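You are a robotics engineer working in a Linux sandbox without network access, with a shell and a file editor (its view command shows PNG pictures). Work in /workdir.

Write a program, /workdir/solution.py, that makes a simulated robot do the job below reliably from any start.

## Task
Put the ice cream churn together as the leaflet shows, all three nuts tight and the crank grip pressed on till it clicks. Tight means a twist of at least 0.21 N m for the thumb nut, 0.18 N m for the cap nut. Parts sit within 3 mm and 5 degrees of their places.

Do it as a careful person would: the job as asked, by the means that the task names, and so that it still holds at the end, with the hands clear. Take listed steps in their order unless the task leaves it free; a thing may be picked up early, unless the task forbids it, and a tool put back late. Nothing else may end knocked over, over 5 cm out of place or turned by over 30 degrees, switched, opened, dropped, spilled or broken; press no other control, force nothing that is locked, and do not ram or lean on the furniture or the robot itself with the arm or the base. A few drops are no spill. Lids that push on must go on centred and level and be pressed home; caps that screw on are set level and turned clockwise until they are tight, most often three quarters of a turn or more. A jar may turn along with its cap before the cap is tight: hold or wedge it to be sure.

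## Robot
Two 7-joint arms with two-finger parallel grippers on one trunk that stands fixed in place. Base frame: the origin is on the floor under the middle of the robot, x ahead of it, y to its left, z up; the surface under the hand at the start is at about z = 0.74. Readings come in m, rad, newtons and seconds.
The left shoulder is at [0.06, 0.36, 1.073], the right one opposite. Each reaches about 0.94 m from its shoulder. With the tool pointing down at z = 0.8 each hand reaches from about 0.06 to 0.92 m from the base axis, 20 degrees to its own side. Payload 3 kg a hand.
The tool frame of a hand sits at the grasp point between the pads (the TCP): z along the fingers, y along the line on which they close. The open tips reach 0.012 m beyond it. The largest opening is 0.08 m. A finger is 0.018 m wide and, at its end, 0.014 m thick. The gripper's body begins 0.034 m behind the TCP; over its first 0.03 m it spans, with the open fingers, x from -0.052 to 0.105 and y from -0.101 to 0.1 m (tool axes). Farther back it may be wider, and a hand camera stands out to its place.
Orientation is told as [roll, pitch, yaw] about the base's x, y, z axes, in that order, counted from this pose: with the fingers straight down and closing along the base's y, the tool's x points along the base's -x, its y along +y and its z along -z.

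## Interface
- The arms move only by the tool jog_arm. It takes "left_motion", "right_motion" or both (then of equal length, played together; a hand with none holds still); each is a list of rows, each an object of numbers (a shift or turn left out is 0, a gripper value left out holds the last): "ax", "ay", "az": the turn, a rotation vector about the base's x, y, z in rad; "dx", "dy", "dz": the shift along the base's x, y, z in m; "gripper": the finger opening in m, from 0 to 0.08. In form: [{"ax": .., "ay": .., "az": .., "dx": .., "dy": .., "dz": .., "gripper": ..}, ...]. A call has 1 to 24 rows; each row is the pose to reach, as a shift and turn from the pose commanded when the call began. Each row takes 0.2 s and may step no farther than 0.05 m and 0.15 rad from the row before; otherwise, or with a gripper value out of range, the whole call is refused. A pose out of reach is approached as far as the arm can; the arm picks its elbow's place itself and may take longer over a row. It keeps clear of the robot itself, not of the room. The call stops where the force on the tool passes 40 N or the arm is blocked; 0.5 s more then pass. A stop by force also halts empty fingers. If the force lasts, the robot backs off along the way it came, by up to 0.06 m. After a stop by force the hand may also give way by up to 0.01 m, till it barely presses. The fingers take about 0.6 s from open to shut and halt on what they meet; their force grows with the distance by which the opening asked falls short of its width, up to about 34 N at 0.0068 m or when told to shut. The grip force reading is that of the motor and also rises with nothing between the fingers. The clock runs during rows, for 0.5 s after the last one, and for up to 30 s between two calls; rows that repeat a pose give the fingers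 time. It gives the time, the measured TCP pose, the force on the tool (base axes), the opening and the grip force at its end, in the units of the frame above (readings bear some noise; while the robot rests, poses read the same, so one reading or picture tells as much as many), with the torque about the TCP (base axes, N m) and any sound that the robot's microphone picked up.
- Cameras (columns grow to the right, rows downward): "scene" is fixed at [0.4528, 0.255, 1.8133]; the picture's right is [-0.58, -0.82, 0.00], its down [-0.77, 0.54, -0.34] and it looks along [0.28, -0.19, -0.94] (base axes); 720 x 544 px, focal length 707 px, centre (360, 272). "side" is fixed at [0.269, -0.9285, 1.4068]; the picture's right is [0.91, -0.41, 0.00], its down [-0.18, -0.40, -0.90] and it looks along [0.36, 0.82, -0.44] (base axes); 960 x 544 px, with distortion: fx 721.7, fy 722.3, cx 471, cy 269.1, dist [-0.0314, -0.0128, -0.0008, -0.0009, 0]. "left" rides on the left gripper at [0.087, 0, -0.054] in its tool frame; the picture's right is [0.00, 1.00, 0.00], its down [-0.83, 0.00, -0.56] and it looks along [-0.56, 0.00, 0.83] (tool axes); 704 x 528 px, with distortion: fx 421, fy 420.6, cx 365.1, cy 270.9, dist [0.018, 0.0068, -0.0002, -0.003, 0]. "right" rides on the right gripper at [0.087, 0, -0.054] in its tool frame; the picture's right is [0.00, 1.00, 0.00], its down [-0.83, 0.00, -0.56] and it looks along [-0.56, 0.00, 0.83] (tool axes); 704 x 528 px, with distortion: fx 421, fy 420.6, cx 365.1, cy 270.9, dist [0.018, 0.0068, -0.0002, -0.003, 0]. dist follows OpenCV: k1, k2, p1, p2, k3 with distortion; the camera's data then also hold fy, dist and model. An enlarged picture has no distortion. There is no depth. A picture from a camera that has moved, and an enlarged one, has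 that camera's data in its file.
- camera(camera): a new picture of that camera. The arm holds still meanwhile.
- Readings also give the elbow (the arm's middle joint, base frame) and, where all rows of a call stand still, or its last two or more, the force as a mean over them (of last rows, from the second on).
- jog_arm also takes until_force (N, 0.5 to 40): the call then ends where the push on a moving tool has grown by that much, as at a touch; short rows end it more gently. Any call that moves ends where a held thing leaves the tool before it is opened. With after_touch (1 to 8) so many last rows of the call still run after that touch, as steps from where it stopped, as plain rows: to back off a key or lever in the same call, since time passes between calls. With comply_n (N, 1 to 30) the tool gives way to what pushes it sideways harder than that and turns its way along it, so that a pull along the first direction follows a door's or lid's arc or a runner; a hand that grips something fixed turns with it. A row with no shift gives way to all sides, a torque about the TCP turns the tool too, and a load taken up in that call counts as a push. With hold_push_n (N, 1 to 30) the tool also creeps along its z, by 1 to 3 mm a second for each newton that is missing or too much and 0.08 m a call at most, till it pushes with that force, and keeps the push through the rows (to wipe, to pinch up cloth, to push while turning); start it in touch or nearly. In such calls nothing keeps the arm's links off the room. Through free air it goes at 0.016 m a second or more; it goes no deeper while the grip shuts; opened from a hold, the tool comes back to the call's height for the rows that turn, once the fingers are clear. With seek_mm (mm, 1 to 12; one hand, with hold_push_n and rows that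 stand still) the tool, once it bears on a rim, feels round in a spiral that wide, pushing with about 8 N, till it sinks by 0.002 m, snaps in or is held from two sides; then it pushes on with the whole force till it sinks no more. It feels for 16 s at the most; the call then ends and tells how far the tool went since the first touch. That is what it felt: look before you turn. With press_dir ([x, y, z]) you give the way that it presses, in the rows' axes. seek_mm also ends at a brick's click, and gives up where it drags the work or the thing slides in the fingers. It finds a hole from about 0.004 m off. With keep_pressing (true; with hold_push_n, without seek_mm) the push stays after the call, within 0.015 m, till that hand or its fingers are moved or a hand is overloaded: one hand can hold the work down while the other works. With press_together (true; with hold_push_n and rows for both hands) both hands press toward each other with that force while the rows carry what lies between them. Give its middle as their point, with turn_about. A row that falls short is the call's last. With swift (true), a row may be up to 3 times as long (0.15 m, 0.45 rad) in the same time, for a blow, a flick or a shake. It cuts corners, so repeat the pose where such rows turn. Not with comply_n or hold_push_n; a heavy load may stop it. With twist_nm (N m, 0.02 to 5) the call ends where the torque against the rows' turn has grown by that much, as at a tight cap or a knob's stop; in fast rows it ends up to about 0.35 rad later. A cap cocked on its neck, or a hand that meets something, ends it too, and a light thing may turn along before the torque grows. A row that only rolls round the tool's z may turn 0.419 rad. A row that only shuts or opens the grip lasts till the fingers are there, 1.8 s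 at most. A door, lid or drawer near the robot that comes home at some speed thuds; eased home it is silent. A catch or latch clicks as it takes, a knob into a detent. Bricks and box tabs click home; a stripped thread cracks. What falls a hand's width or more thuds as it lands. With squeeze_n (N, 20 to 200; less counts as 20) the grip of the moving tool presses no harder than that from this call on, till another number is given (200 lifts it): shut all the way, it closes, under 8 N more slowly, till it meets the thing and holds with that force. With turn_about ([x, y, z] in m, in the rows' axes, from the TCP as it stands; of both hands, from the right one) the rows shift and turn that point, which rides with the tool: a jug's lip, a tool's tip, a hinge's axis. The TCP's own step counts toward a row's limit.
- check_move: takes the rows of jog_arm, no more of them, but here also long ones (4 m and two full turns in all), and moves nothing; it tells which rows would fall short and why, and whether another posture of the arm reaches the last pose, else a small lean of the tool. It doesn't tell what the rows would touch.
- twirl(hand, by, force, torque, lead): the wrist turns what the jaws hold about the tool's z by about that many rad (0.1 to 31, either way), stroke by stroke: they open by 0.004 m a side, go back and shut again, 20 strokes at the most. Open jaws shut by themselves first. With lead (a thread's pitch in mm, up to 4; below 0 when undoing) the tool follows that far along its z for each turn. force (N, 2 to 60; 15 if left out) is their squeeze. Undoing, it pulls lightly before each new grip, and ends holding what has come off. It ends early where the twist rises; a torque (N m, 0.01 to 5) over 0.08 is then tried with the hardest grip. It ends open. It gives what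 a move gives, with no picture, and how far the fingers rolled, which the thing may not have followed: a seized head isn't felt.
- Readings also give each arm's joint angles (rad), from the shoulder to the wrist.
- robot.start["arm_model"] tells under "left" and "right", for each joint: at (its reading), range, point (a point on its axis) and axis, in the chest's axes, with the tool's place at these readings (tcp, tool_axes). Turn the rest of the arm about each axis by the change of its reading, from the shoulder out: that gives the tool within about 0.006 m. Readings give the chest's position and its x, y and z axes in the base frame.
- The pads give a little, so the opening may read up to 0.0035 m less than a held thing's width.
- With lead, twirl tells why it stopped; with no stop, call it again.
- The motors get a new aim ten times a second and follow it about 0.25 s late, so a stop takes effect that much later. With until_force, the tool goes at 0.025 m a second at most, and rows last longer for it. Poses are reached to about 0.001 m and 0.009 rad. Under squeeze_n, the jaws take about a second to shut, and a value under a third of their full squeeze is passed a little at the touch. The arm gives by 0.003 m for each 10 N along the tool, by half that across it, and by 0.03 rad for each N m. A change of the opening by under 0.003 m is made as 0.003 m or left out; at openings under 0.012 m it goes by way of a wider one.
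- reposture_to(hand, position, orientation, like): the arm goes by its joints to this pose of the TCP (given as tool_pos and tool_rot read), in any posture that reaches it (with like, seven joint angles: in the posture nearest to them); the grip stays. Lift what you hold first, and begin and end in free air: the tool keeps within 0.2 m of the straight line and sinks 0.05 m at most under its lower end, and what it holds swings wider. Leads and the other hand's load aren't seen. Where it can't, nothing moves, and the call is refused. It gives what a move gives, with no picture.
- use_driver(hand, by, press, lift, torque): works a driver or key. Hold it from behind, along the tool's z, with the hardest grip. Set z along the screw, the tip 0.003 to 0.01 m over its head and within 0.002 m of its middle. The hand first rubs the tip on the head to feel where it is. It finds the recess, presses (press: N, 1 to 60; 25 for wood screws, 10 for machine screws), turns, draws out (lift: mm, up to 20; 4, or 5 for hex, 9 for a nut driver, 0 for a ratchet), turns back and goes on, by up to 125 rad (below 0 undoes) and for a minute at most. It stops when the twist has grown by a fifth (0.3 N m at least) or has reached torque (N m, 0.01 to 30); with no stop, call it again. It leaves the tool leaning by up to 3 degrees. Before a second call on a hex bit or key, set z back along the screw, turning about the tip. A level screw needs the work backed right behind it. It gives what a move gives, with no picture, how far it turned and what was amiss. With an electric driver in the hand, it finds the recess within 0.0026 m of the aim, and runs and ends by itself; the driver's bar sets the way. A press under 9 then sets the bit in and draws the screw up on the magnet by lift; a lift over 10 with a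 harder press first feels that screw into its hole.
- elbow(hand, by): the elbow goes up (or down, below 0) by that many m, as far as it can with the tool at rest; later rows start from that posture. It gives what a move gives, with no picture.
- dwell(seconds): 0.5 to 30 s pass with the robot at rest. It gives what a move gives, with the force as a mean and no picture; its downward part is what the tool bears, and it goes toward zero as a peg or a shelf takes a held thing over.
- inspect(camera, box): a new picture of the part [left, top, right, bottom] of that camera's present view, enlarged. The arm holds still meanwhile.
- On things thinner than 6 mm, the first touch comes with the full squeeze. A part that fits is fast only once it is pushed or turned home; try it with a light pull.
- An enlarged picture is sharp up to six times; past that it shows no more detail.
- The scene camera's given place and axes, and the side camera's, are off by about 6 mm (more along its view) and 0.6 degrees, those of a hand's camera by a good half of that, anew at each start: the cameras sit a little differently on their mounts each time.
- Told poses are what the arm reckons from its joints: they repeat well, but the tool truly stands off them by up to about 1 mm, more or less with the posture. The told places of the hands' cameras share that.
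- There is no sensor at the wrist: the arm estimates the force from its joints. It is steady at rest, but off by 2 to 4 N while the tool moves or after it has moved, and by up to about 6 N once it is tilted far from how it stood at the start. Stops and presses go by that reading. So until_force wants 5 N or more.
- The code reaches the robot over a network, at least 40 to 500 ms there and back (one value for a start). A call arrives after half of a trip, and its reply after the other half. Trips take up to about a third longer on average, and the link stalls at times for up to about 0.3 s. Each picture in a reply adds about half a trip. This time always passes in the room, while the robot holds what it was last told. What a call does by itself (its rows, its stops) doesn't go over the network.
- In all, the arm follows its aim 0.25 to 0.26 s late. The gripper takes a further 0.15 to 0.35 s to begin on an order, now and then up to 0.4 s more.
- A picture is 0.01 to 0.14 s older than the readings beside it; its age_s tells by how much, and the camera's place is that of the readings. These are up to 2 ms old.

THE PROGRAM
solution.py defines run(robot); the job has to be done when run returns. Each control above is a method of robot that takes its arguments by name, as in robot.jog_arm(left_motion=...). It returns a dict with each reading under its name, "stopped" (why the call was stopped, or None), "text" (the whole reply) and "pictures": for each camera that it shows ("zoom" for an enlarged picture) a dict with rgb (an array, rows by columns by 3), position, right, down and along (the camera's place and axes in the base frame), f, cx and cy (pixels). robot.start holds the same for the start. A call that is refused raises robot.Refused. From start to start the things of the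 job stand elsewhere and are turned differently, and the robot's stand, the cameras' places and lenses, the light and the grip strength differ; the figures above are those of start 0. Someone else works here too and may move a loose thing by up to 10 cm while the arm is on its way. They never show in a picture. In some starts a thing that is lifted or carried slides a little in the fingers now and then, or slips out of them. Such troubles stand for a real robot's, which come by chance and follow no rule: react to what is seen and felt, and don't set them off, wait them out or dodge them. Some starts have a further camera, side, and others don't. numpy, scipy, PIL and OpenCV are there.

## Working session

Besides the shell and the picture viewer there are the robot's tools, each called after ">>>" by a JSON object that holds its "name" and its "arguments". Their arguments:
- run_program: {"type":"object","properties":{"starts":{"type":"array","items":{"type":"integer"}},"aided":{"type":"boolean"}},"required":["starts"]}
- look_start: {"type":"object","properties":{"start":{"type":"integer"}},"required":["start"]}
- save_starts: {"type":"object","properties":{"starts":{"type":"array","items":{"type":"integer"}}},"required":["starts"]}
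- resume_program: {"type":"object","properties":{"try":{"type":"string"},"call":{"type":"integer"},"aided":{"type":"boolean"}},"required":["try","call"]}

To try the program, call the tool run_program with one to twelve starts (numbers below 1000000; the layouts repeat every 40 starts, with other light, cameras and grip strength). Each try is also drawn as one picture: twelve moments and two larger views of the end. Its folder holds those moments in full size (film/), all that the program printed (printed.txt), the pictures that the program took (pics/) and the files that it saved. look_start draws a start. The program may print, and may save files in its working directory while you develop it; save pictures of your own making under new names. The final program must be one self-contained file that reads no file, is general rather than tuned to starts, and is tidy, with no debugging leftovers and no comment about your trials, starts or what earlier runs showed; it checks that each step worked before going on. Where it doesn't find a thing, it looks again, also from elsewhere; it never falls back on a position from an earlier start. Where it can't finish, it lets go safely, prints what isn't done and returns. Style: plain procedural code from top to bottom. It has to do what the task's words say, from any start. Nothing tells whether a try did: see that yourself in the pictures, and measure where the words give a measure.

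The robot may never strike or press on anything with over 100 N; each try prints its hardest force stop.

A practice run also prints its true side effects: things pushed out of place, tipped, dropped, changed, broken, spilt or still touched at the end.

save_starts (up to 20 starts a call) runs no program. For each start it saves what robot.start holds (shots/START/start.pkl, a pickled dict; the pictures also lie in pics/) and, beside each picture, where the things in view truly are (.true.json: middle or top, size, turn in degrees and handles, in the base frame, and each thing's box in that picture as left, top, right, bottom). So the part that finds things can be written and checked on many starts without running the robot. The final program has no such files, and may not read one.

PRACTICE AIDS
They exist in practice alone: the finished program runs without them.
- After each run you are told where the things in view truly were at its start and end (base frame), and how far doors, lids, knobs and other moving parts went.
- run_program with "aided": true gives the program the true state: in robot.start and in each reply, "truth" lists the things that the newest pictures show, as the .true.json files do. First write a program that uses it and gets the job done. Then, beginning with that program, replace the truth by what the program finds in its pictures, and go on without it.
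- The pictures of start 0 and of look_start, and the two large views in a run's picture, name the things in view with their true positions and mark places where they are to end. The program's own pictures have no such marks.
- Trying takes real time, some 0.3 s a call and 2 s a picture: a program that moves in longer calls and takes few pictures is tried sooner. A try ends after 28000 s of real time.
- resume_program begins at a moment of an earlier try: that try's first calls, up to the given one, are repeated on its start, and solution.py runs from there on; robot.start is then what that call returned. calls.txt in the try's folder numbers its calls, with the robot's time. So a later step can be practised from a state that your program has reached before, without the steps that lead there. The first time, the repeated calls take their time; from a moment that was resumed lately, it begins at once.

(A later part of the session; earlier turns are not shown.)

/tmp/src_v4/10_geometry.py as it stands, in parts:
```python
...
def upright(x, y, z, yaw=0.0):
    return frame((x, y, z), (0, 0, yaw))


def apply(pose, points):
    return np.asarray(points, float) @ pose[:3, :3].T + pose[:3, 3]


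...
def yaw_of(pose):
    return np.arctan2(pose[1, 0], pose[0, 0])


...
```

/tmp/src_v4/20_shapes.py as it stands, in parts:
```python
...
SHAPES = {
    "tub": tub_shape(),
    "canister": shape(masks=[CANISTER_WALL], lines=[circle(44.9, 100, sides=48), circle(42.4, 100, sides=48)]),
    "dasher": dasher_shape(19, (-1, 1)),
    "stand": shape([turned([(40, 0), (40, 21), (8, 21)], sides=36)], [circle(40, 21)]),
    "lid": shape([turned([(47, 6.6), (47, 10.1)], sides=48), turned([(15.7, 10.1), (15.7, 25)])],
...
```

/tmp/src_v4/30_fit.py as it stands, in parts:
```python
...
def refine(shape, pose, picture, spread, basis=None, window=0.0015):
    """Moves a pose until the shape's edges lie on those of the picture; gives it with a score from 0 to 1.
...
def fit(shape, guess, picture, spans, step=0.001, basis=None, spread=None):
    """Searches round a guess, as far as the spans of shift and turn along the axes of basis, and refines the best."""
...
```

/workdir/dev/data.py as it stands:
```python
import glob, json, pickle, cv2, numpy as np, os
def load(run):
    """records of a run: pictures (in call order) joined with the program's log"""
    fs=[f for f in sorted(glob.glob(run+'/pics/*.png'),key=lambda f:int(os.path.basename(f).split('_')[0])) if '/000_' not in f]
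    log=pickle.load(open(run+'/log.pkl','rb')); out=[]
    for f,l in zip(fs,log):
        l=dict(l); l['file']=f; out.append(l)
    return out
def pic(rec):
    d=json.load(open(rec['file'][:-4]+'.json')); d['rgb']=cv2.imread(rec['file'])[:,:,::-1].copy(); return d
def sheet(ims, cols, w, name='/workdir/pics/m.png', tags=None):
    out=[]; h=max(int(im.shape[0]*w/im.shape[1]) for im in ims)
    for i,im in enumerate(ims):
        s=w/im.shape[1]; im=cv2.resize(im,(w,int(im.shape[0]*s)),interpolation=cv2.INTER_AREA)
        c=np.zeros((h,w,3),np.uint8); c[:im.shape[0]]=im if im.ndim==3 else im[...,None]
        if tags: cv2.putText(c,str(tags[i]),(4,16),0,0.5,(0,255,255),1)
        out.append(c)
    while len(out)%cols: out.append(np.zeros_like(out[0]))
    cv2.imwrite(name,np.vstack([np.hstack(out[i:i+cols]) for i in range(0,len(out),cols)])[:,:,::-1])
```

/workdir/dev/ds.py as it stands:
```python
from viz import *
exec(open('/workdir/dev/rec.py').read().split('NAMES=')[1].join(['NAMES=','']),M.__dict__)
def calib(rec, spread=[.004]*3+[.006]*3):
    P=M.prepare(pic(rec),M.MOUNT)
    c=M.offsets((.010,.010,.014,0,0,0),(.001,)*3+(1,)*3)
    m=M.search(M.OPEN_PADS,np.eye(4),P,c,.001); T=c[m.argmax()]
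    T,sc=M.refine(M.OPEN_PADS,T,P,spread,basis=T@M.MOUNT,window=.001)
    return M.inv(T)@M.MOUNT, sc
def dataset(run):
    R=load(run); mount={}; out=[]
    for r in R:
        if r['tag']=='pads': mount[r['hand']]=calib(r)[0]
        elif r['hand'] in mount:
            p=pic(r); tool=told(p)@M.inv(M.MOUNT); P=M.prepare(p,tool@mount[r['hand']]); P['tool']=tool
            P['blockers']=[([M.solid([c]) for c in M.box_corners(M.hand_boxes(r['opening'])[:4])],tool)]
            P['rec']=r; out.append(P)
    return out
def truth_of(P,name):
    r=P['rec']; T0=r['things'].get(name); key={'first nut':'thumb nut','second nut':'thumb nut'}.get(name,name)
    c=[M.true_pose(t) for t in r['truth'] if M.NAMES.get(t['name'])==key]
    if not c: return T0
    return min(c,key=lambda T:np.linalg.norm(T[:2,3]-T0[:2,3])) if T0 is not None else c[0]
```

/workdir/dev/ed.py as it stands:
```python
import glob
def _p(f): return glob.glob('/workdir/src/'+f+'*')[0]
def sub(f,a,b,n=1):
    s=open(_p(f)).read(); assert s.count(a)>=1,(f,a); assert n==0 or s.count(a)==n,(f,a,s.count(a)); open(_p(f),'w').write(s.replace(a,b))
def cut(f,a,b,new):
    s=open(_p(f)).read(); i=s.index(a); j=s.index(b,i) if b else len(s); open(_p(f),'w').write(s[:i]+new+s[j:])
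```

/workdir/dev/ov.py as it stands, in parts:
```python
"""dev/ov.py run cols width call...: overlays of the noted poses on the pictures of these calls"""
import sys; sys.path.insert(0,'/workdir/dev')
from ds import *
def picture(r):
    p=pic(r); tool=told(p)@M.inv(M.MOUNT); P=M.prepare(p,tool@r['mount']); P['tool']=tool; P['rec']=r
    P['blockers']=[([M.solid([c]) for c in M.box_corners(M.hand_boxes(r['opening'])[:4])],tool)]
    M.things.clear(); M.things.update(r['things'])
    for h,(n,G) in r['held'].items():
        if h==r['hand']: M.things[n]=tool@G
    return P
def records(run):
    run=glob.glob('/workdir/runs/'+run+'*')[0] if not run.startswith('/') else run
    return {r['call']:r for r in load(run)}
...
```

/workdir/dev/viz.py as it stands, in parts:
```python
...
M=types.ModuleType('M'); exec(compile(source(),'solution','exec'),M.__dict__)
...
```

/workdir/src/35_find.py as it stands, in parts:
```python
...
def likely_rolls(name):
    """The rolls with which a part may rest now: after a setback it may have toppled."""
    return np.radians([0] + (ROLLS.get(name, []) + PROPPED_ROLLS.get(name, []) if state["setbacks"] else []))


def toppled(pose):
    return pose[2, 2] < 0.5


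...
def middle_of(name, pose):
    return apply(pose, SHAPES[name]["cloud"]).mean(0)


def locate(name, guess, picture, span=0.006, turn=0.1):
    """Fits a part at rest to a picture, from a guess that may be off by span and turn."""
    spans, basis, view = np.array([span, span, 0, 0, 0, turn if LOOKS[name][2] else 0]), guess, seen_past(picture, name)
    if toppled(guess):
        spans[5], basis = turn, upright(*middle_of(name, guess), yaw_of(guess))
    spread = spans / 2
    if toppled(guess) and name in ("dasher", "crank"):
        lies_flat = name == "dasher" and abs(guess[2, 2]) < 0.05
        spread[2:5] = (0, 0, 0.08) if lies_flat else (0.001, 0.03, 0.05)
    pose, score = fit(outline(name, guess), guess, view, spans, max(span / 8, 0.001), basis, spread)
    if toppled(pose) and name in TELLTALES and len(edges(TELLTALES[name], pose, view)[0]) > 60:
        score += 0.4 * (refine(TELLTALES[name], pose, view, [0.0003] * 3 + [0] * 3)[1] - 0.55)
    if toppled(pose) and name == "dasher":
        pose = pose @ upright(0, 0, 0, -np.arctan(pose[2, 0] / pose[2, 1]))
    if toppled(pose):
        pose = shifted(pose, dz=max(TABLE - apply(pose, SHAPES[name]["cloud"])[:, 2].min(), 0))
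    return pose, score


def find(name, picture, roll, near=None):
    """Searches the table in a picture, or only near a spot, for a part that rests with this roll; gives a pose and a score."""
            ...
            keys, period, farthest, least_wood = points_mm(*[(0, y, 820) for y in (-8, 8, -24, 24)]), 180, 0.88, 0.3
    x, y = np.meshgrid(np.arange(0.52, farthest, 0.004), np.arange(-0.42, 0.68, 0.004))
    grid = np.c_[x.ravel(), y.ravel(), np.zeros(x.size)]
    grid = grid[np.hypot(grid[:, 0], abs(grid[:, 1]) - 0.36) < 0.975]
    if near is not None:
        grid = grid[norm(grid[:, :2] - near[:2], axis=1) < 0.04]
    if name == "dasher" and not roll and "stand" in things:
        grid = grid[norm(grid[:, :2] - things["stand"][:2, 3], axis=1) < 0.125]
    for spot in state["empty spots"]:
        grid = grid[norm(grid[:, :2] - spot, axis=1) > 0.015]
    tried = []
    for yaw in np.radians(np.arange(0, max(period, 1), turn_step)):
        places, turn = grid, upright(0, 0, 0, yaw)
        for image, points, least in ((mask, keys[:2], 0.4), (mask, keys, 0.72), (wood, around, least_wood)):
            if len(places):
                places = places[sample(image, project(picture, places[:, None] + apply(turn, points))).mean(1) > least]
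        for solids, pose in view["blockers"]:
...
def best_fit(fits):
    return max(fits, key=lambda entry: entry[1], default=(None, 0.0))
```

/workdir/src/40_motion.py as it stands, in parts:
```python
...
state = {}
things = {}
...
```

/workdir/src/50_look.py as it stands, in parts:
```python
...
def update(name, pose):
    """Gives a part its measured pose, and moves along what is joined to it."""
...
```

```bash
cd /workdir; for s in 86 80; do echo "--- $s"; awk '/FORCED dasher/{f=1} f' runs/051_start$s/printed.txt | grep -v "  near\|close tub" | head -28 | cut -c1-180; done; for s in 81 83 85 89 11; do echo "--- $s"; grep -E "Setback|EVENT truth|pick " runs/051_start$s/printed.txt | cut -c1-170; done
```

```text
--- 86
  FORCED dasher
Setback while trying to seat the dasher: the dasher slipped out of the fingers
  EVENT the dasher slipped out of the fingers left [804.7 313.0 950.0 y161.2 t0.3] right [469.7 -420.2 1030.1 y-179.9 t0.0] tub [690.1 159.6 740.0 y-106.4 t0.0]
69 t120 == seat the dasher 
  EVENT truth dasher [0.828, 0.19, 0.778] yaw 107.0 tilt 90 [0.74, 0.816]
76 t128 find dasher 0.26 [863.7 275.2 744.7 y10.1 t78.9] all=0.13 0.23 0.26 0.21  ERR(35.7 85.2 4.7) 83.1
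79 t153 calibrate right 0.73 
81 t155 find dasher 0.26 [844.2 73.9 777.2 y154.2 t76.8] all=0.00 0.20 0.24 0.26  ERR(16.2 -116.1 37.2) 47.2
86 t176 churn dasher 0.58 [683.7 158.2 754.9 y-107.1 t13.4]  ERR(-144.3 -31.8 14.9) -34.1
88 t202 find dasher 0.26 [861.6 272.0 744.6 y13.9 t78.1] all=0.13 0.22 0.26 0.21  ERR(33.6 82.0 4.6) 86.9
91 t226 find dasher 0.26 [842.9 73.2 776.1 y154.1 t77.4] all=0.00 0.21 0.23 0.26  ERR(14.9 -116.8 36.1) 47.1
94 t244 find dasher 0.29 [921.9 68.2 744.7 y-154.2 t79.0] all=0.26 0.28 0.29 0.23  ERR(93.9 -121.8 4.7) -81.2
96 t265 find dasher 0.29 [813.3 212.5 744.0 y108.0 t0.0] all=0.29 0.17 0.18 0.18  ERR(-14.7 22.5 4.0) 1.0
99 t288 find dasher 0.23 [751.7 400.4 778.2 y135.0 t76.4] all=0.13 0.23 0.20 0.23  ERR(-76.3 210.4 38.2) 28.0
102 t314 find dasher 0.22 [857.1 25.3 776.3 y134.7 t77.4] all=0.16 0.18 0.22 0.22  ERR(29.1 -164.7 36.3) 27.7
105 t330 find dasher 0.18 [861.5 72.0 777.1 y164.2 t76.8] all=0.00 0.16 0.16 0.18  ERR(33.5 -118.0 37.1) 57.2
108 t344 find dasher 0.31 [813.6 214.0 744.0 y117.2 t0.0] all=0.31 0.18 0.20 0.18  ERR(-14.4 24.0 4.0) 10.2
Setback while trying to seat the dasher: the dasher is nowhere to be seen
108 t344 == seat the dasher 
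113 t367 find dasher 0.29 [865.0 275.9 746.3 y9.2 t80.6] all=0.12 0.24 0.29 0.21  ERR(37.0 85.9 6.3) 82.2
116 t390 find dasher 0.24 [844.3 72.6 776.2 y154.9 t77.3] all=0.00 0.20 0.23 0.24  ERR(16.3 -117.4 36.2) 47.9
121 t409 churn dasher 0.58 [684.1 162.8 754.8 y1.5 t13.0]  ERR(-143.9 -27.2 14.8) 74.5
123 t435 find dasher 0.26 [860.0 272.1 744.7 y15.2 t78.6] all=0.13 0.25 0.26 0.21  ERR(32.0 82.1 4.7) 88.2
126 t458 find dasher 0.25 [845.6 72.2 777.3 y155.7 t76.7] all=0.00 0.19 0.23 0.25  ERR(17.6 -117.8 37.3) 48.7
129 t477 find dasher 0.26 [876.7 202.8 746.9 y19.5 t90.0] all=0.24 0.26 0.26 0.23  ERR(48.7 12.8 6.9) -87.5
131 t496 find dasher 0.28 [812.5 213.4 744.0 y107.0 t0.0] all=0.28 0.17 0.19 0.15  ERR(-15.5 23.4 4.0) 0.0
134 t518 find dasher 0.23 [956.5 155.1 746.9 y-139.0 t90.0] all=0.16 0.23 0.19 0.20  ERR(128.5 -34.9 6.9) -66.0
137 t542 find dasher 0.24 [886.5 387.7 744.0 y34.4 t0.0] all=0.24 0.17 0.21 0.22  ERR(58.5 197.7 4.0) -72.6
--- 80
  FORCED dasher
Setback while trying to seat the dasher: the dasher slipped out of the fingers
  EVENT the dasher slipped out of the fingers left [804.8 325.1 950.3 y159.0 t0.2] right [470.0 -420.4 1030.1 y180.0 t0.0] tub [704.7 154.0 740.0 y-106.3 t0.0]
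70 t131 == seat the dasher 
  EVENT truth dasher [0.825, 0.156, 0.747] yaw 3.0 tilt 90 [0.736, 0.758]
77 t140 find dasher 0.18 [820.8 423.2 776.0 y160.1 t77.5] all=0.15 0.00 0.14 0.18  ERR(-4.2 267.2 40.0) -22.9
80 t155 calibrate right 0.74 
82 t157 find dasher 0.19 [1017.3 -141.1 744.8 y-104.8 t79.1] all=0.00 0.14 0.19 0.17  ERR(192.3 -297.1 8.8) 72.2
87 t168 churn dasher 0.50 [694.4 152.4 755.0 y62.1 t11.8]  ERR(-130.6 -3.6 19.0) 59.1
89 t195 find dasher 0.16 [842.7 377.5 744.7 y-162.4 t78.5] all=0.14 0.12 0.16 0.15  ERR(17.7 221.5 8.7) 14.6
92 t211 find dasher 0.20 [1017.6 -140.9 744.7 y-104.6 t79.0] all=0.00 0.14 0.20 0.18  ERR(192.6 -296.9 8.7) 72.4
95 t221 find dasher 0.27 [928.2 274.3 744.0 y-1.7 t0.0] all=0.27 0.10 0.17 0.15  ERR(103.2 118.3 8.0) -4.7
97 t233 find dasher 0.48 [821.7 229.4 746.9 y2.6 t90.0] all=0.19 0.48 0.38 0.34  ERR(-3.3 73.4 10.9) -0.4
100 t249 close dasher 0.60 [821.5 230.7 746.9 y2.9 t90.0] off=(-0.2 1.2 -0.0) all=0.60 0.59 0.48 0.38 0.38 0.38 0.31 0.27  ERR(-3.5 74.7 10.9) -0.1
100 t249 plan move dasher inf None None 
100 t249 plan move bridge 2.57 right [760.0 -200.0 740.0 y51.6 t0.0]  ERR(-22.0 -167.0 0.0) 44.6
104 t273 close bridge 0.78 [780.5 -33.7 740.0 y6.7 t0.0] off=(-0.9 -0.5 -0.0) all=0.78 0.77  ERR(-1.5 -0.7 -0.0) -0.3
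110 t283 pick bridge 0.0320 [780.5 -33.7 740.0 y6.7 t0.0] hand=right cost=1.41 lean=0.15 x=0.0000  ERR(-1.5 -0.7 -0.0) -0.3
113 t289 held bridge 0.91 [763.3 -196.7 758.7 y51.6 t0.3] off=(-3.1 -0.0 1.9) turn=(0.1 2.5 -4.7)  ERR(1.3 2.3 -0.3) -0.4
118 t298 plan move dasher inf None None 
Setback while trying to seat the dasher: neither hand can get at the dasher
118 t298 == seat the dasher 
126 t316 find dasher 0.16 [755.3 459.9 777.8 y84.3 t76.5] all=0.15 0.00 0.14 0.16  ERR(-69.7 303.9 41.8) 81.3
129 t330 find dasher 0.20 [1017.5 -141.0 744.7 y-104.8 t78.9] all=0.00 0.08 0.20 0.17  ERR(192.5 -297.0 8.7) 72.2
134 t340 churn dasher 0.53 [694.8 149.5 754.9 y-34.3 t12.4]  ERR(-130.2 -6.5 18.9) -37.3
136 t367 find dasher 0.17 [812.5 428.8 776.2 y156.4 t77.3] all=0.15 0.00 0.14 0.17  ERR(-12.5 272.8 40.2) -26.6
139 t381 find dasher 0.19 [1013.4 -138.1 744.8 y-102.4 t79.3] all=0.00 0.08 0.19 0.15  ERR(188.4 -294.1 8.8) 74.6
142 t391 find dasher 0.29 [932.6 273.5 744.0 y165.2 t0.0] all=0.29 0.12 0.16 0.14  ERR(107.6 117.5 8.0) -17.8
--- 81
17 t42 pick canister 0.0041 [609.9 301.7 740.0 y0.0 t0.0] hand=left cost=-0.30 lean=0.0000 x=0.0000  ERR(-0.1 -0.3 -0.0)
40 t95 pick dasher 0.0136 [770.1 353.9 744.0 y73.6 t0.0] hand=left cost=-0.45 lean=0.0000 x=0.0000  ERR(0.1 -0.1 -0.0) 0.6
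Setback while trying to seat the dasher: the dasher slipped out of the fingers
  EVENT truth dasher [0.656, 0.217, 0.747] yaw -40.0 tilt 90 [0.736, 0.758]
69 t188 pick dasher 0.0130 [705.1 275.7 746.9 y-39.7 t90.0] hand=left cost=2.04 lean=0.85 x=-0.0000  ERR(49.1 58.7 10.9) 0.3
96 t251 pick lid 0.0313 [838.5 509.7 740.0 y0.0 t0.0] hand=left cost=0.0556 lean=0.15 x=0.0000  ERR(-0.5 -0.3 -0.0)
--- 83
17 t37 pick canister 0.0038 [616.2 373.6 740.0 y0.0 t0.0] hand=left cost=-0.33 lean=0.0000 x=0.0000  ERR(1.2 -0.4 -0.0)
46 t91 pick dasher 0.0135 [746.0 351.3 744.0 y82.4 t0.0] hand=left cost=-0.45 lean=0.0000 x=0.0000  ERR(1.0 0.3 -0.0) -0.6
Setback while trying to seat the dasher: the dasher slipped out of the fingers
  EVENT truth dasher [0.647, 0.267, 0.747] yaw -73.0 tilt 90 [0.738, 0.756]
73 t182 pick dasher 0.0127 [719.6 288.2 746.9 y-73.8 t90.0] hand=left cost=1.16 lean=0.85 x=-0.0000  ERR(72.6 21.2 8.9) -0.8
99 t238 pick lid 0.0000 [771.2 502.2 740.0 y0.0 t0.0] hand=left cost=-0.39 lean=0.0000 x=0.0000  ERR(1.2 0.2 -0.0)
Setback while trying to press on the lid: the fingers did not get hold of the lid
136 t309 pick lid 0.0311 [726.1 591.4 740.0 y0.0 t0.0] hand=left cost=-0.47 lean=0.0000 x=0.0000  ERR(1.1 0.4 -0.0)
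--- 85
17 t39 pick canister 0.0039 [615.4 240.4 740.0 y-0.0 t0.0] hand=left cost=-0.31 lean=0.0000 x=0.0000  ERR(-1.6 -0.6 -0.0)
46 t98 pick dasher 0.0135 [790.7 333.7 744.0 y74.9 t0.0] hand=left cost=-0.43 lean=0.0000 x=0.0000  ERR(-1.3 0.7 -0.0) -0.1
Setback while trying to seat the dasher: the dasher slipped out of the fingers
  EVENT truth dasher [0.637, 0.268, 0.747] yaw -64.0 tilt 90 [0.736, 0.758]
75 t193 pick dasher 0.0132 [705.9 301.7 747.0 y-63.8 t89.9] hand=left cost=1.14 lean=0.85 x=-0.0000  ERR(68.9 33.7 11.0) 0.2
Setback while trying to seat the dasher: the dasher does not stand in the canister
122 t334 pick lid 0.0312 [655.5 441.2 740.0 y0.0 t0.0] hand=left cost=-0.38 lean=0.0000 x=0.0000  ERR(-2.5 0.2 -0.0)
--- 89
22 t52 pick tub 0.0123 [774.9 151.0 740.0 y-69.0 t0.0] hand=left cost=1.26 lean=0.30 x=-0.0697  ERR(2.9 3.0 -0.0) 0.0
37 t82 pick canister 0.0037 [610.9 349.1 740.0 y0.0 t0.0] hand=left cost=-0.27 lean=0.0000 x=-0.0113  ERR(-0.1 0.1 -0.0)
Setback while trying to seat the canister: the canister slipped out of the fingers
  EVENT truth canister [0.759, 0.185, 0.804] yaw 178.0 tilt 0 [0.754, 0.854]
72 t162 pick dasher 0.0138 [752.4 363.1 744.0 y93.7 t0.0] hand=left cost=-0.43 lean=0.0000 x=0.0000  ERR(0.4 -1.9 -0.0) -0.3
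Setback while trying to seat the dasher: the dasher slipped out of the fingers
  EVENT truth dasher [0.615, 0.313, 0.747] yaw -78.0 tilt 90 [0.736, 0.758]
101 t252 pick dasher 0.0130 [688.0 327.8 747.0 y-77.9 t89.9] hand=left cost=1.22 lean=0.85 x=-0.0000  ERR(73.0 14.8 11.0) 0.1
Setback while trying to seat the dasher: the dasher slipped out of the fingers
  EVENT truth dasher [0.613, 0.319, 0.747] yaw -78.0 tilt 90 [0.736, 0.758]
126 t339 pick dasher 0.0130 [687.4 333.2 746.9 y-78.7 t90.0] hand=left cost=1.22 lean=0.85 x=-0.0000  ERR(74.4 14.2 10.9) -0.7
152 t398 pick lid 0.0310 [671.4 504.2 740.0 y0.0 t0.0] hand=left cost=-0.34 lean=0.0000 x=0.0000  ERR(0.4 -0.8 -0.0)
--- 11
17 t33 pick tub 0.0104 [793.8 129.8 740.0 y-87.4 t0.0] hand=left cost=0.60 lean=0.0000 x=-0.0208  ERR(-1.2 -3.2 0.0) -1.4
33 t59 pick canister 0.0036 [617.2 288.7 740.0 y0.0 t0.0] hand=left cost=-0.31 lean=0.0000 x=0.0000  ERR(0.2 -1.3 -0.0)
56 t100 pick dasher 0.0137 [813.5 341.2 744.0 y129.1 t0.0] hand=left cost=-0.32 lean=0.0000 x=0.0000  ERR(0.5 -0.8 -0.0) 0.1
Setback while trying to seat the dasher: the dasher slipped out of the fingers
  EVENT truth dasher [0.742, 0.347, 0.747] yaw -45.0 tilt 90 [0.736, 0.758]
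84 t178 pick dasher 0.0602 [689.3 293.5 746.9 y134.7 t90.0] hand=left cost=0.57 lean=0.21 x=0.0239  ERR(-52.7 -53.5 10.9) -0.3
102 t214 pick dasher 0.0130 [650.9 224.4 746.9 y174.9 t90.0] hand=left cost=1.48 lean=0.85 x=-0.0000  ERR(-7.1 -74.6 10.9) -0.1
131 t265 pick lid 0.0304 [794.0 483.7 740.0 y0.0 t0.0] hand=left cost=-0.38 lean=0.0000 x=0.0000  ERR(-0.0 -0.3 -0.0)
```

```bash
cd /workdir; grep -v "  near" runs/051_start87/printed.txt | awk '/== seat the dasher/{f=1} f' | head -48 | cut -c1-190; grep -E "find dasher|near dasher" runs/051_start87/printed.txt | head -5 | cut -c1-170
```

```text
56 t110 == seat the dasher 
59 t114 close tub 0.54 [730.8 157.6 740.0 y-94.7 t0.0] off=(0.1 0.0 0.0) all=0.54  ERR(-0.2 -1.4 0.0) 0.3
62 t118 close dasher 0.32 [747.7 348.7 744.0 y98.2 t0.0] off=(12.5 -1.1 -0.0) all=0.32  ERR(-3.3 -0.3 1.0) -5.8
62 t118 find dasher 0.32 [753.2 343.4 744.0 y106.9 t0.0] all=0.32  ERR(2.2 -5.6 1.0) 2.9
64 t122 find dasher 0.32 [747.1 349.7 744.0 y115.4 t0.0] all=0.32  ERR(-3.9 0.7 1.0) 11.4
67 t130 calibrate right 0.74 
69 t132 find dasher 0.0000 None all=0.00 
72 t137 find dasher 0.39 [747.2 349.1 744.0 y107.8 t0.0] all=0.39  ERR(-3.8 0.1 1.0) 3.8
74 t141 find dasher 0.37 [751.9 344.4 744.0 y104.8 t0.0] all=0.37  ERR(0.9 -4.6 1.0) 0.8
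77 t148 find dasher 0.0383 [762.5 474.2 744.0 y74.0 t0.0] all=0.04  ERR(11.5 125.2 1.0) -30.0
80 t154 find dasher 0.37 [749.3 348.2 744.0 y102.7 t0.0] all=0.37  ERR(-1.7 -0.8 1.0) -1.3
83 t162 find dasher 0.0000 None all=0.00 
86 t168 find dasher 0.34 [750.1 347.3 744.0 y109.1 t0.0] all=0.34  ERR(-0.9 -1.7 1.0) 5.1
Setback while trying to seat the dasher: the dasher is nowhere to be seen
86 t168 == seat the dasher 
89 t172 close tub 0.56 [730.7 157.4 740.0 y-94.8 t0.0] off=(-0.1 -0.1 0.0) all=0.56  ERR(-0.3 -1.6 0.0) 0.2
91 t176 find dasher 0.35 [743.4 347.2 744.0 y123.2 t0.0] all=0.35 0.22 0.21 0.29  ERR(-7.6 -1.8 1.0) 19.2
94 t199 find dasher 0.23 [1033.6 239.1 744.7 y-100.5 t78.3] all=0.00 0.18 0.23 0.21  ERR(282.6 -109.9 1.7) -24.5
98 t208 close tub 0.57 [731.2 159.9 740.0 y-95.6 t0.0] off=(0.5 2.4 0.0) all=0.57  ERR(0.2 0.9 0.0) -0.6
99 t208 churn dasher 0.54 [720.7 157.5 754.9 y-23.7 t11.1]  ERR(-30.3 -191.5 11.9) 52.3
101 t235 find dasher 0.34 [743.2 347.5 744.0 y122.3 t0.0] all=0.34 0.20 0.22 0.30  ERR(-7.8 -1.5 1.0) 18.3
104 t257 find dasher 0.23 [893.6 263.8 777.1 y74.0 t76.8] all=0.00 0.17 0.22 0.23  ERR(142.6 -85.2 34.1) -30.0
107 t266 find dasher 0.41 [747.0 349.0 744.0 y107.3 t0.0] all=0.41 0.16 0.21 0.21  ERR(-4.0 0.0 1.0) 3.3
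110 t280 close dasher 0.47 [751.4 348.8 744.0 y106.8 t0.0] off=(4.4 -0.2 0.0) all=0.44 0.47  ERR(0.4 -0.2 1.0) 2.8
113 t289 close dasher 0.39 [754.9 352.9 744.0 y102.5 t0.0] off=(3.5 4.0 0.0) all=0.39 0.38  ERR(3.9 3.9 1.0) -1.5
113 t289 find dasher 0.31 [752.6 359.0 744.0 y91.8 t0.0] all=0.31 0.16 0.17 0.16  ERR(1.6 10.0 1.0) -12.2
116 t302 find dasher 0.33 [734.0 332.4 776.2 y130.4 t77.4] all=0.31 0.21 0.21 0.33  ERR(-17.0 -16.6 33.2) 26.4
119 t322 find dasher 0.24 [1033.8 236.1 745.1 y-99.8 t79.3] all=0.00 0.18 0.24 0.23  ERR(282.8 -112.9 2.1) -23.8
122 t332 find dasher 0.25 [714.0 350.5 776.7 y84.1 t77.0] all=0.23 0.18 0.20 0.25  ERR(-37.0 1.5 33.7) -19.9
124 t345 find dasher 0.29 [744.8 361.0 744.0 y101.3 t0.0] all=0.29 0.19 0.20 0.20  ERR(-6.2 12.0 1.0) -2.7
127 t359 find dasher 0.17 [1040.3 266.8 744.7 y-99.2 t78.9] all=0.03 0.16 0.17 0.16  ERR(289.3 -82.2 1.7) -23.2
130 t371 find dasher 0.34 [739.9 343.9 744.0 y128.4 t0.0] all=0.34 0.29 0.31 0.30  ERR(-11.1 -5.1 1.0) 24.4
133 t392 find dasher 0.0000 None all=0.00 0.00 0.00 0.00 
136 t400 find dasher 0.23 [1047.8 383.3 777.9 y-88.1 t76.5] all=0.16 0.14 0.22 0.23  ERR(296.8 34.3 34.9) -12.1
Setback while trying to seat the dasher: the dasher is nowhere to be seen
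136 t400 == seat the dasher 
139 t411 close tub 0.55 [730.6 157.7 740.0 y-94.8 t0.0] off=(-0.6 -2.2 0.0) all=0.55  ERR(-0.4 -1.3 0.0) 0.2
141 t414 find dasher 0.35 [747.1 346.3 744.0 y101.9 t0.0] all=0.35 0.22 0.21 0.30  ERR(-3.9 -2.7 1.0) -2.1
144 t436 find dasher 0.25 [1032.2 243.2 744.6 y-96.0 t77.8] all=0.00 0.16 0.25 0.22  ERR(281.2 -105.8 1.6) -20.0
148 t445 close tub 0.56 [730.8 157.6 740.0 y-94.8 t0.0] off=(0.2 -0.1 0.0) all=0.56  ERR(-0.2 -1.4 0.0) 0.2
149 t445 churn dasher 0.56 [724.1 156.6 754.9 y-22.9 t12.6]  ERR(-26.9 -192.4 11.9) 53.1
151 t472 find dasher 0.36 [743.6 347.6 744.0 y121.5 t0.0] all=0.36 0.21 0.19 0.33  ERR(-7.4 -1.4 1.0) 17.5
154 t494 find dasher 0.23 [892.0 245.7 777.2 y76.8 t76.8] all=0.00 0.18 0.23 0.23  ERR(141.0 -103.3 34.2) -27.2
157 t502 find dasher 0.42 [743.9 349.6 744.0 y109.0 t0.0] all=0.42 0.16 0.22 0.22  ERR(-7.1 0.6 1.0) 5.0
160 t515 close dasher 0.44 [752.7 348.9 744.0 y103.3 t0.0] off=(8.8 -0.7 0.0) all=0.42 0.44  ERR(1.7 -0.1 1.0) -0.7
160 t515 find dasher 0.23 [1045.4 372.1 744.7 y-91.1 t78.7] all=0.22 0.13 0.23 0.17  ERR(294.4 23.1 1.7) -15.1
160 t515 find dasher 0.22 [1038.0 365.1 744.7 y-101.3 t78.6] all=0.14 0.16 0.22 0.22  ERR(287.0 16.1 1.7) -25.3
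162 t542 find dasher 0.36 [752.2 340.2 744.0 y103.4 t0.0] all=0.36 0.18 0.19 0.21  ERR(1.2 -8.8 1.0) -0.6
5 t8 find dasher 0.64 [735.2 349.8 744.0 y97.6 t0.0] all=0.64  ERR(-2.8 -1.2 -0.0) -0.4
27 t53   near dasher 0.32 [749.9 349.0 744.0 y106.9 t0.0]  ERR(-1.1 -0.0 1.0) 2.9
62 t118 find dasher 0.32 [753.2 343.4 744.0 y106.9 t0.0] all=0.32  ERR(2.2 -5.6 1.0) 2.9
64 t122 find dasher 0.32 [747.1 349.7 744.0 y115.4 t0.0] all=0.32  ERR(-3.9 0.7 1.0) 11.4
69 t132 find dasher 0.0000 None all=0.00 
```

View /workdir/runs/051_start87/film.png

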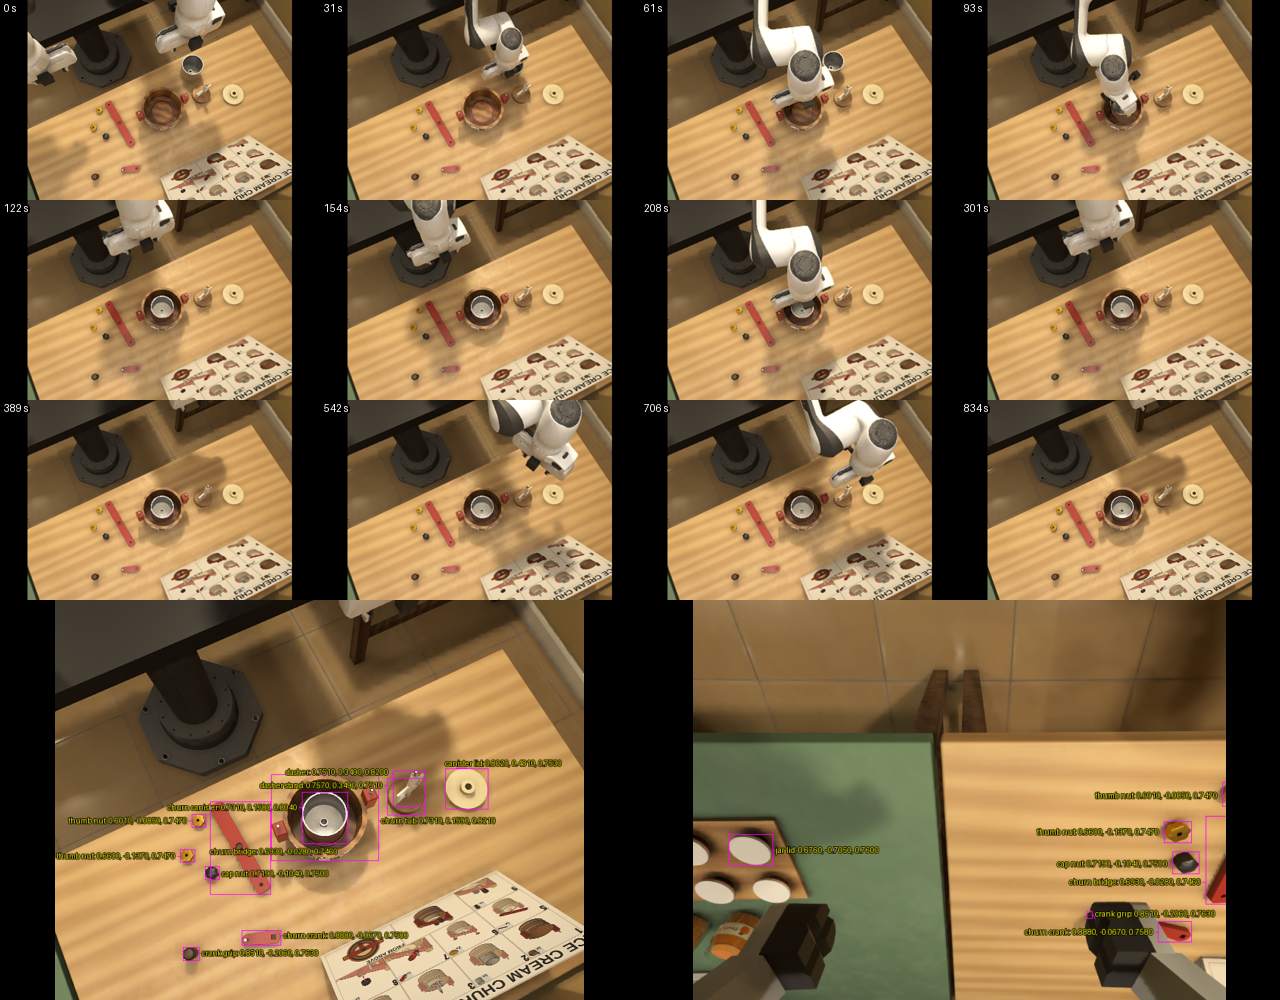

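```bash
cd /workdir; head -42 runs/051_start87/printed.txt | tail -30 | cut -c1-190; python3 - <<'EOF'
import pickle
L=pickle.load(open('/workdir/runs/051_start87/log.pkl','rb'))
for r in L[:22]:
    print(r['call'],round(r['time']),[(t['name'][-8:],t['centre'][:2],t['tilt']) for t in r['truth'] or [] if 'dasher' in t['name'] or t['name']=='churn canister'])
EOF
sed -n 12,34p runs/051_start87/calls.txt | cut -c1-220
```

```text
5 t8 == place the tub 
8 t18 close tub 0.56 [730.5 157.9 740.0 y-94.8 t0.0] off=(0.4 -0.4 0.0) all=0.56  ERR(-0.5 -1.1 0.0) 0.2
8 t18   near bridge 0.90 [690.3 -27.6 740.0 y5.0 t0.0]  ERR(-2.7 0.4 -0.0) -0.0
8 t18   near crank 0.72 [892.5 -40.4 740.0 y-110.8 t0.0]  ERR(-4.8 2.3 -0.0) 0.2
8 t18 plan tub tub 0.0000 [730.5 157.9 740.0 y-94.8 t0.0] shift=(0.0 0.0 0.0)  ERR(-0.5 -1.1 0.0) 0.2
8 t18 == seat the canister 
11 t26 close canister 0.77 [622.6 357.3 740.0 y0.0 t0.0] off=(2.1 0.9 -0.0) all=0.77  ERR(-0.4 -0.7 -0.0)
11 t26   near lid 0.63 [798.5 478.9 740.0 y0.0 t0.0]  ERR(-3.5 -2.1 -0.0)
17 t35 pick canister 0.0041 [622.6 357.3 740.0 y0.0 t0.0] hand=left cost=-0.32 lean=0.0000 x=0.0000  ERR(-0.4 -0.7 -0.0)
  [stop] 19 stopped in row 6 (left hand): the held thing left the tool; the commanded pose is now the measured one
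  [text] 19 heard: thud
Setback while trying to seat the canister: the canister slipped out of the fingers
  EVENT the canister slipped out of the fingers left [622.7 313.7 1034.0 y-179.6 t0.2] right [469.9 -420.3 1030.0 y-179.8 t0.2] tub [730.5 157.9 740.0 y-94.8 t0.0]
19 t38 == seat the canister 
  EVENT truth canister [0.609, 0.368, 0.79] yaw -104.0 tilt 0 [0.74, 0.84]
22 t41 close tub 0.57 [730.5 157.7 740.0 y-94.8 t0.0] off=(0.1 -0.3 0.0) all=0.57  ERR(-0.5 -1.3 0.0) 0.2
22 t41   near bridge 0.91 [690.5 -27.9 740.0 y5.0 t0.0]  ERR(-2.5 0.1 -0.0) -0.0
22 t41   near crank 0.74 [892.7 -40.7 740.0 y-110.7 t0.0]  ERR(-4.6 2.1 -0.0) 0.3
24 t44 find canister 0.85 [606.9 366.9 740.0 y-0.0 t0.0] all=0.85 0.35 0.34  ERR(-2.1 -1.1 -0.0)
27 t53 close canister 0.88 [608.3 367.7 740.0 y0.0 t0.0] off=(1.4 0.8 -0.0) all=0.88 0.88 0.39 0.36 0.36 0.38  ERR(-0.7 -0.3 -0.0)
27 t53   near lid 0.55 [797.6 479.5 740.0 y0.0 t0.0]  ERR(-4.4 -1.5 -0.0)
27 t53   near dasher 0.32 [749.9 349.0 744.0 y106.9 t0.0]  ERR(-1.1 -0.0 1.0) 2.9
30 t62 close tub 0.57 [730.7 157.6 740.0 y-94.7 t0.0] off=(0.2 -0.1 0.0) all=0.57  ERR(-0.3 -1.4 0.0) 0.3
30 t62   near bridge 0.90 [690.5 -27.8 740.0 y5.0 t0.0]  ERR(-2.5 0.2 -0.0) -0.0
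30 t62   near crank 0.72 [892.5 -40.8 740.0 y-110.8 t0.0]  ERR(-4.8 1.9 -0.0) 0.2
33 t66 close canister 0.76 [609.1 367.6 740.0 y-0.0 t0.0] off=(0.8 -0.1 0.0) all=0.76 0.76 0.44 0.52 0.51 0.45  ERR(0.1 -0.4 -0.0)
33 t66   near lid 0.63 [798.1 478.8 740.0 y0.0 t0.0]  ERR(-3.9 -2.2 -0.0)
39 t79 pick canister 0.0041 [609.1 367.6 740.0 y-0.0 t0.0] hand=left cost=-0.32 lean=0.0000 x=0.0000  ERR(0.1 -0.4 -0.0)
43 t87 held canister 0.71 [731.4 156.5 859.5 y-79.9 t0.6] off=(-0.3 -0.7 -0.4) turn=(2.1 -6.0 1.6)  ERR(-0.6 -1.5 0.5)
44 t87 track tub 0.55 [730.8 158.6 740.0 y-95.6 t0.0] off=(0.0 1.0 0.0)  ERR(-0.2 -0.4 0.0) -0.6
3 5 [('canister', [0.623, 0.358], 0), ('dasher', [0.738, 0.351], 0), ('er stand', [0.738, 0.351], 0)]
5 8 [('canister', [0.623, 0.358], 0), ('dasher', [0.738, 0.351], 0), ('er stand', [0.738, 0.351], 0)]
7 18 [('canister', [0.623, 0.358], 0), ('dasher', [0.738, 0.351], 0), ('er stand', [0.738, 0.351], 0)]
8 18 [('canister', [0.623, 0.358], 0), ('dasher', [0.738, 0.351], 0), ('er stand', [0.738, 0.351], 0)]
10 26 [('canister', [0.623, 0.358], 0), ('dasher', [0.738, 0.351], 0), ('er stand', [0.738, 0.351], 0)]
11 26 [('canister', [0.623, 0.358], 0), ('dasher', [0.738, 0.351], 0), ('er stand', [0.738, 0.351], 0)]
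21 41 [('canister', [0.609, 0.368], 0), ('dasher', [0.751, 0.349], 5), ('er stand', [0.757, 0.349], 0)]
22 41 [('canister', [0.609, 0.368], 0), ('dasher', [0.751, 0.349], 5), ('er stand', [0.757, 0.349], 0)]
24 44 [('canister', [0.609, 0.368], 0), ('dasher', [0.751, 0.349], 5)]
26 53 [('canister', [0.609, 0.368], 0), ('dasher', [0.751, 0.349], 5), ('er stand', [0.757, 0.349], 0)]
27 53 [('canister', [0.609, 0.368], 0), ('dasher', [0.751, 0.349], 5), ('er stand', [0.757, 0.349], 0)]
29 62 [('canister', [0.609, 0.368], 0), ('dasher', [0.751, 0.349], 5), ('er stand', [0.757, 0.349], 0)]
30 62 [('canister', [0.609, 0.368], 0), ('dasher', [0.751, 0.349], 5), ('er stand', [0.757, 0.349], 0)]
32 66 [('canister', [0.609, 0.368], 0), ('dasher', [0.751, 0.349], 5), ('er stand', [0.757, 0.349], 0)]
33 66 [('canister', [0.609, 0.368], 0), ('dasher', [0.751, 0.349], 5), ('er stand', [0.757, 0.349], 0)]
43 87 [('canister', [0.732, 0.158], 1), ('dasher', [0.751, 0.349], 5), ('er stand', [0.757, 0.349], 0)]
44 87 [('canister', [0.732, 0.158], 1), ('dasher', [0.751, 0.349], 5), ('er stand', [0.757, 0.349], 0)]
56 110 [('canister', [0.731, 0.158], 0), ('dasher', [0.751, 0.349], 5), ('er stand', [0.757, 0.349], 0)]
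58 114 [('canister', [0.731, 0.158], 0), ('dasher', [0.751, 0.349], 5), ('er stand', [0.757, 0.349], 0)]
59 114 [('canister', [0.731, 0.158], 0), ('dasher', [0.751, 0.349], 5), ('er stand', [0.757, 0.349], 0)]
61 118 [('canister', [0.731, 0.158], 0), ('dasher', [0.751, 0.349], 5), ('er stand', [0.757, 0.349], 0)]
62 118 [('canister', [0.731, 0.158], 0), ('dasher', [0.751, 0.349], 5), ('er stand', [0.757, 0.349], 0)]
12 27.9 s jog_arm
13 31.3 s jog_arm
14 32.1 s jog_arm
15 33.1 s jog_arm
16 33.9 s jog_arm
17 35.1 s jog_arm
18 36.7 s jog_arm
19 38.5 s jog_arm
20 40.7 s jog_arm
21 40.8 s inspect
22 41.0 s inspect
23 44.3 s jog_arm
24 44.4 s inspect
25 52.7 s jog_arm
26 52.9 s inspect
27 56.9 s inspect
28 61.5 s jog_arm
29 61.6 s inspect
30 61.8 s inspect
31 65.8 s jog_arm
32 65.9 s inspect
33 69.6 s inspect
34 72.1 s jog_arm
```

```bash
cd /workdir/dev && python3 - <<'EOF'
from ed import *
sub('35','''    if toppled(pose) and name == "dasher":
        pose = pose @''','''    if name == "dasher" and not toppled(pose) and "stand" in things and score < 0.6:
        leaning = fit(SHAPES[name], pose, view, (0.006, 0.006, 0, 0.1, 0.1, 0.2), 0.003, upright(*middle_of(name, pose)))[0]
        leaning, merit = refine(SHAPES[name], leaning, view, (0.001, 0.001, 0, 0.02, 0.02, 0.05))
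        pose, score = best_fit([(pose, score), (leaning, merit - 0.05 if leaning[2, 2] > 0.985 else 0.0)])
    if toppled(pose) and name == "dasher":
        pose = pose @''')
EOF
cat > t_lean.py <<'EOF'
import sys; sys.path.insert(0,'/workdir/dev')
from ov import *
import time
M.state.update({"setbacks":1,"empty spots":[]})
def f(p,s): return 'none' if p is None else '%.2f [%.0f %.0f %.0f] yaw %.0f tilt %.1f'%(s,*M.apply(p,(0,0,.076))*1000,np.degrees(M.yaw_of(p)),np.degrees(np.arccos(p[2,2])))
R=records('051_start87')
P=picture(R[62]); t0=time.time(); print('close',f(*M.locate('dasher',M.things['dasher'],P,.012,.15)),time.time()-t0)
for k in (61,64,72,74,80,86):
    P=picture(R[k]); M.things.pop('dasher',None); t0=time.time(); print(k,f(*M.find('dasher',P,0)),'%.0fs'%(time.time()-t0),flush=True)
for run in ('051_start86','051_start80'):
    R=records(run); n=0
    for k,r in R.items():
        if any(a[0]=='find' and a[1]=='dasher' for a,_ in r.get('notes',[])) and k>60 and n<10:
            n+=1; P=picture(r); M.things.pop('dasher',None); print(run,k,f(*M.find('dasher',P,0)),flush=True)
EOF
head -12 viz.py; cd /workdir; dev/mk; cd dev; python3 t_lean.py
```

```text
import sys, glob, types, cv2, numpy as np
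sys.path.insert(0,'/workdir/dev')
from data import *
np.set_printoptions(precision=4,suppress=True,linewidth=220)
def source(upto=99):
    return ''.join(open(f).read() for f in sorted(glob.glob('/workdir/src/*.py')) if int(f.split('/')[-1][:2])<=upto)
M=types.ModuleType('M'); exec(compile(source(),'solution','exec'),M.__dict__)
def told(p):
    T=np.eye(4); T[:3,:3]=M.Rotation.from_matrix(np.array([p['right'],p['down'],p['along']]).T).as_matrix(); T[:3,3]=p['position']; return T
def draw(picture, items, scale=1, gamma=0.7, crop=None):
    im=(255*(np.clip(picture['rgb'],0,255)/255.)**gamma).astype(np.uint8)
    im=cv2.resize(im,None,fx=scale,fy=scale,interpolation=cv2.INTER_CUBIC); allp=[]
1894 solution.py
close 0.63 [751 349 820] yaw 104 tilt 4.5 0.1784076690673828
61 0.62 [750 349 820] yaw 104 tilt 4.5 0s
64 0.60 [748 348 820] yaw 104 tilt 4.9 2s
72 0.42 [749 349 820] yaw 104 tilt 4.8 1s
74 0.66 [750 350 820] yaw 104 tilt 4.2 1s
80 0.62 [749 348 820] yaw 104 tilt 5.0 1s
86 0.54 [750 349 820] yaw 104 tilt 4.1 1s
051_start86 76 0.13 [773 454 820] yaw 131 tilt 0.0
051_start86 81 none
051_start86 88 0.13 [759 428 820] yaw 8 tilt 0.0
051_start86 91 none
051_start86 94 0.27 [883 216 820] yaw 169 tilt 8.2
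051_start86 96 0.34 [809 219 820] yaw 115 tilt 4.1
051_start86 99 0.13 [762 362 820] yaw 86 tilt nan
051_start86 102 0.16 [868 367 820] yaw 28 tilt 0.0
051_start86 105 none
051_start86 108 0.32 [817 211 820] yaw 118 tilt 4.7
051_start80 77 0.15 [737 426 820] yaw 68 tilt 0.0
051_start80 82 none
051_start80 89 0.14 [738 429 820] yaw 65 tilt 0.0
051_start80 92 none
051_start80 95 0.30 [940 269 820] yaw -11 tilt 5.7
051_start80 97 0.20 [799 233 820] yaw 2 tilt 5.3
051_start80 126 0.15 [744 420 820] yaw 83 tilt 0.0
051_start80 129 none
051_start80 136 0.15 [784 444 820] yaw 134 tilt 0.0
051_start80 139 none/workdir/dev/t_lean.py:5: RuntimeWarning: invalid value encountered in arccos
  def f(p,s): return 'none' if p is None else '%.2f [%.0f %.0f %.0f] yaw %.0f tilt %.1f'%(s,*M.apply(p,(0,0,.076))*1000,np.degrees(M.yaw_of(p)),np.degrees(np.arccos(p[2,2])))
```

```bash
cd /workdir; cp -r src /tmp/src_v5; dev/mk
```

```text
1894 solution.py
```

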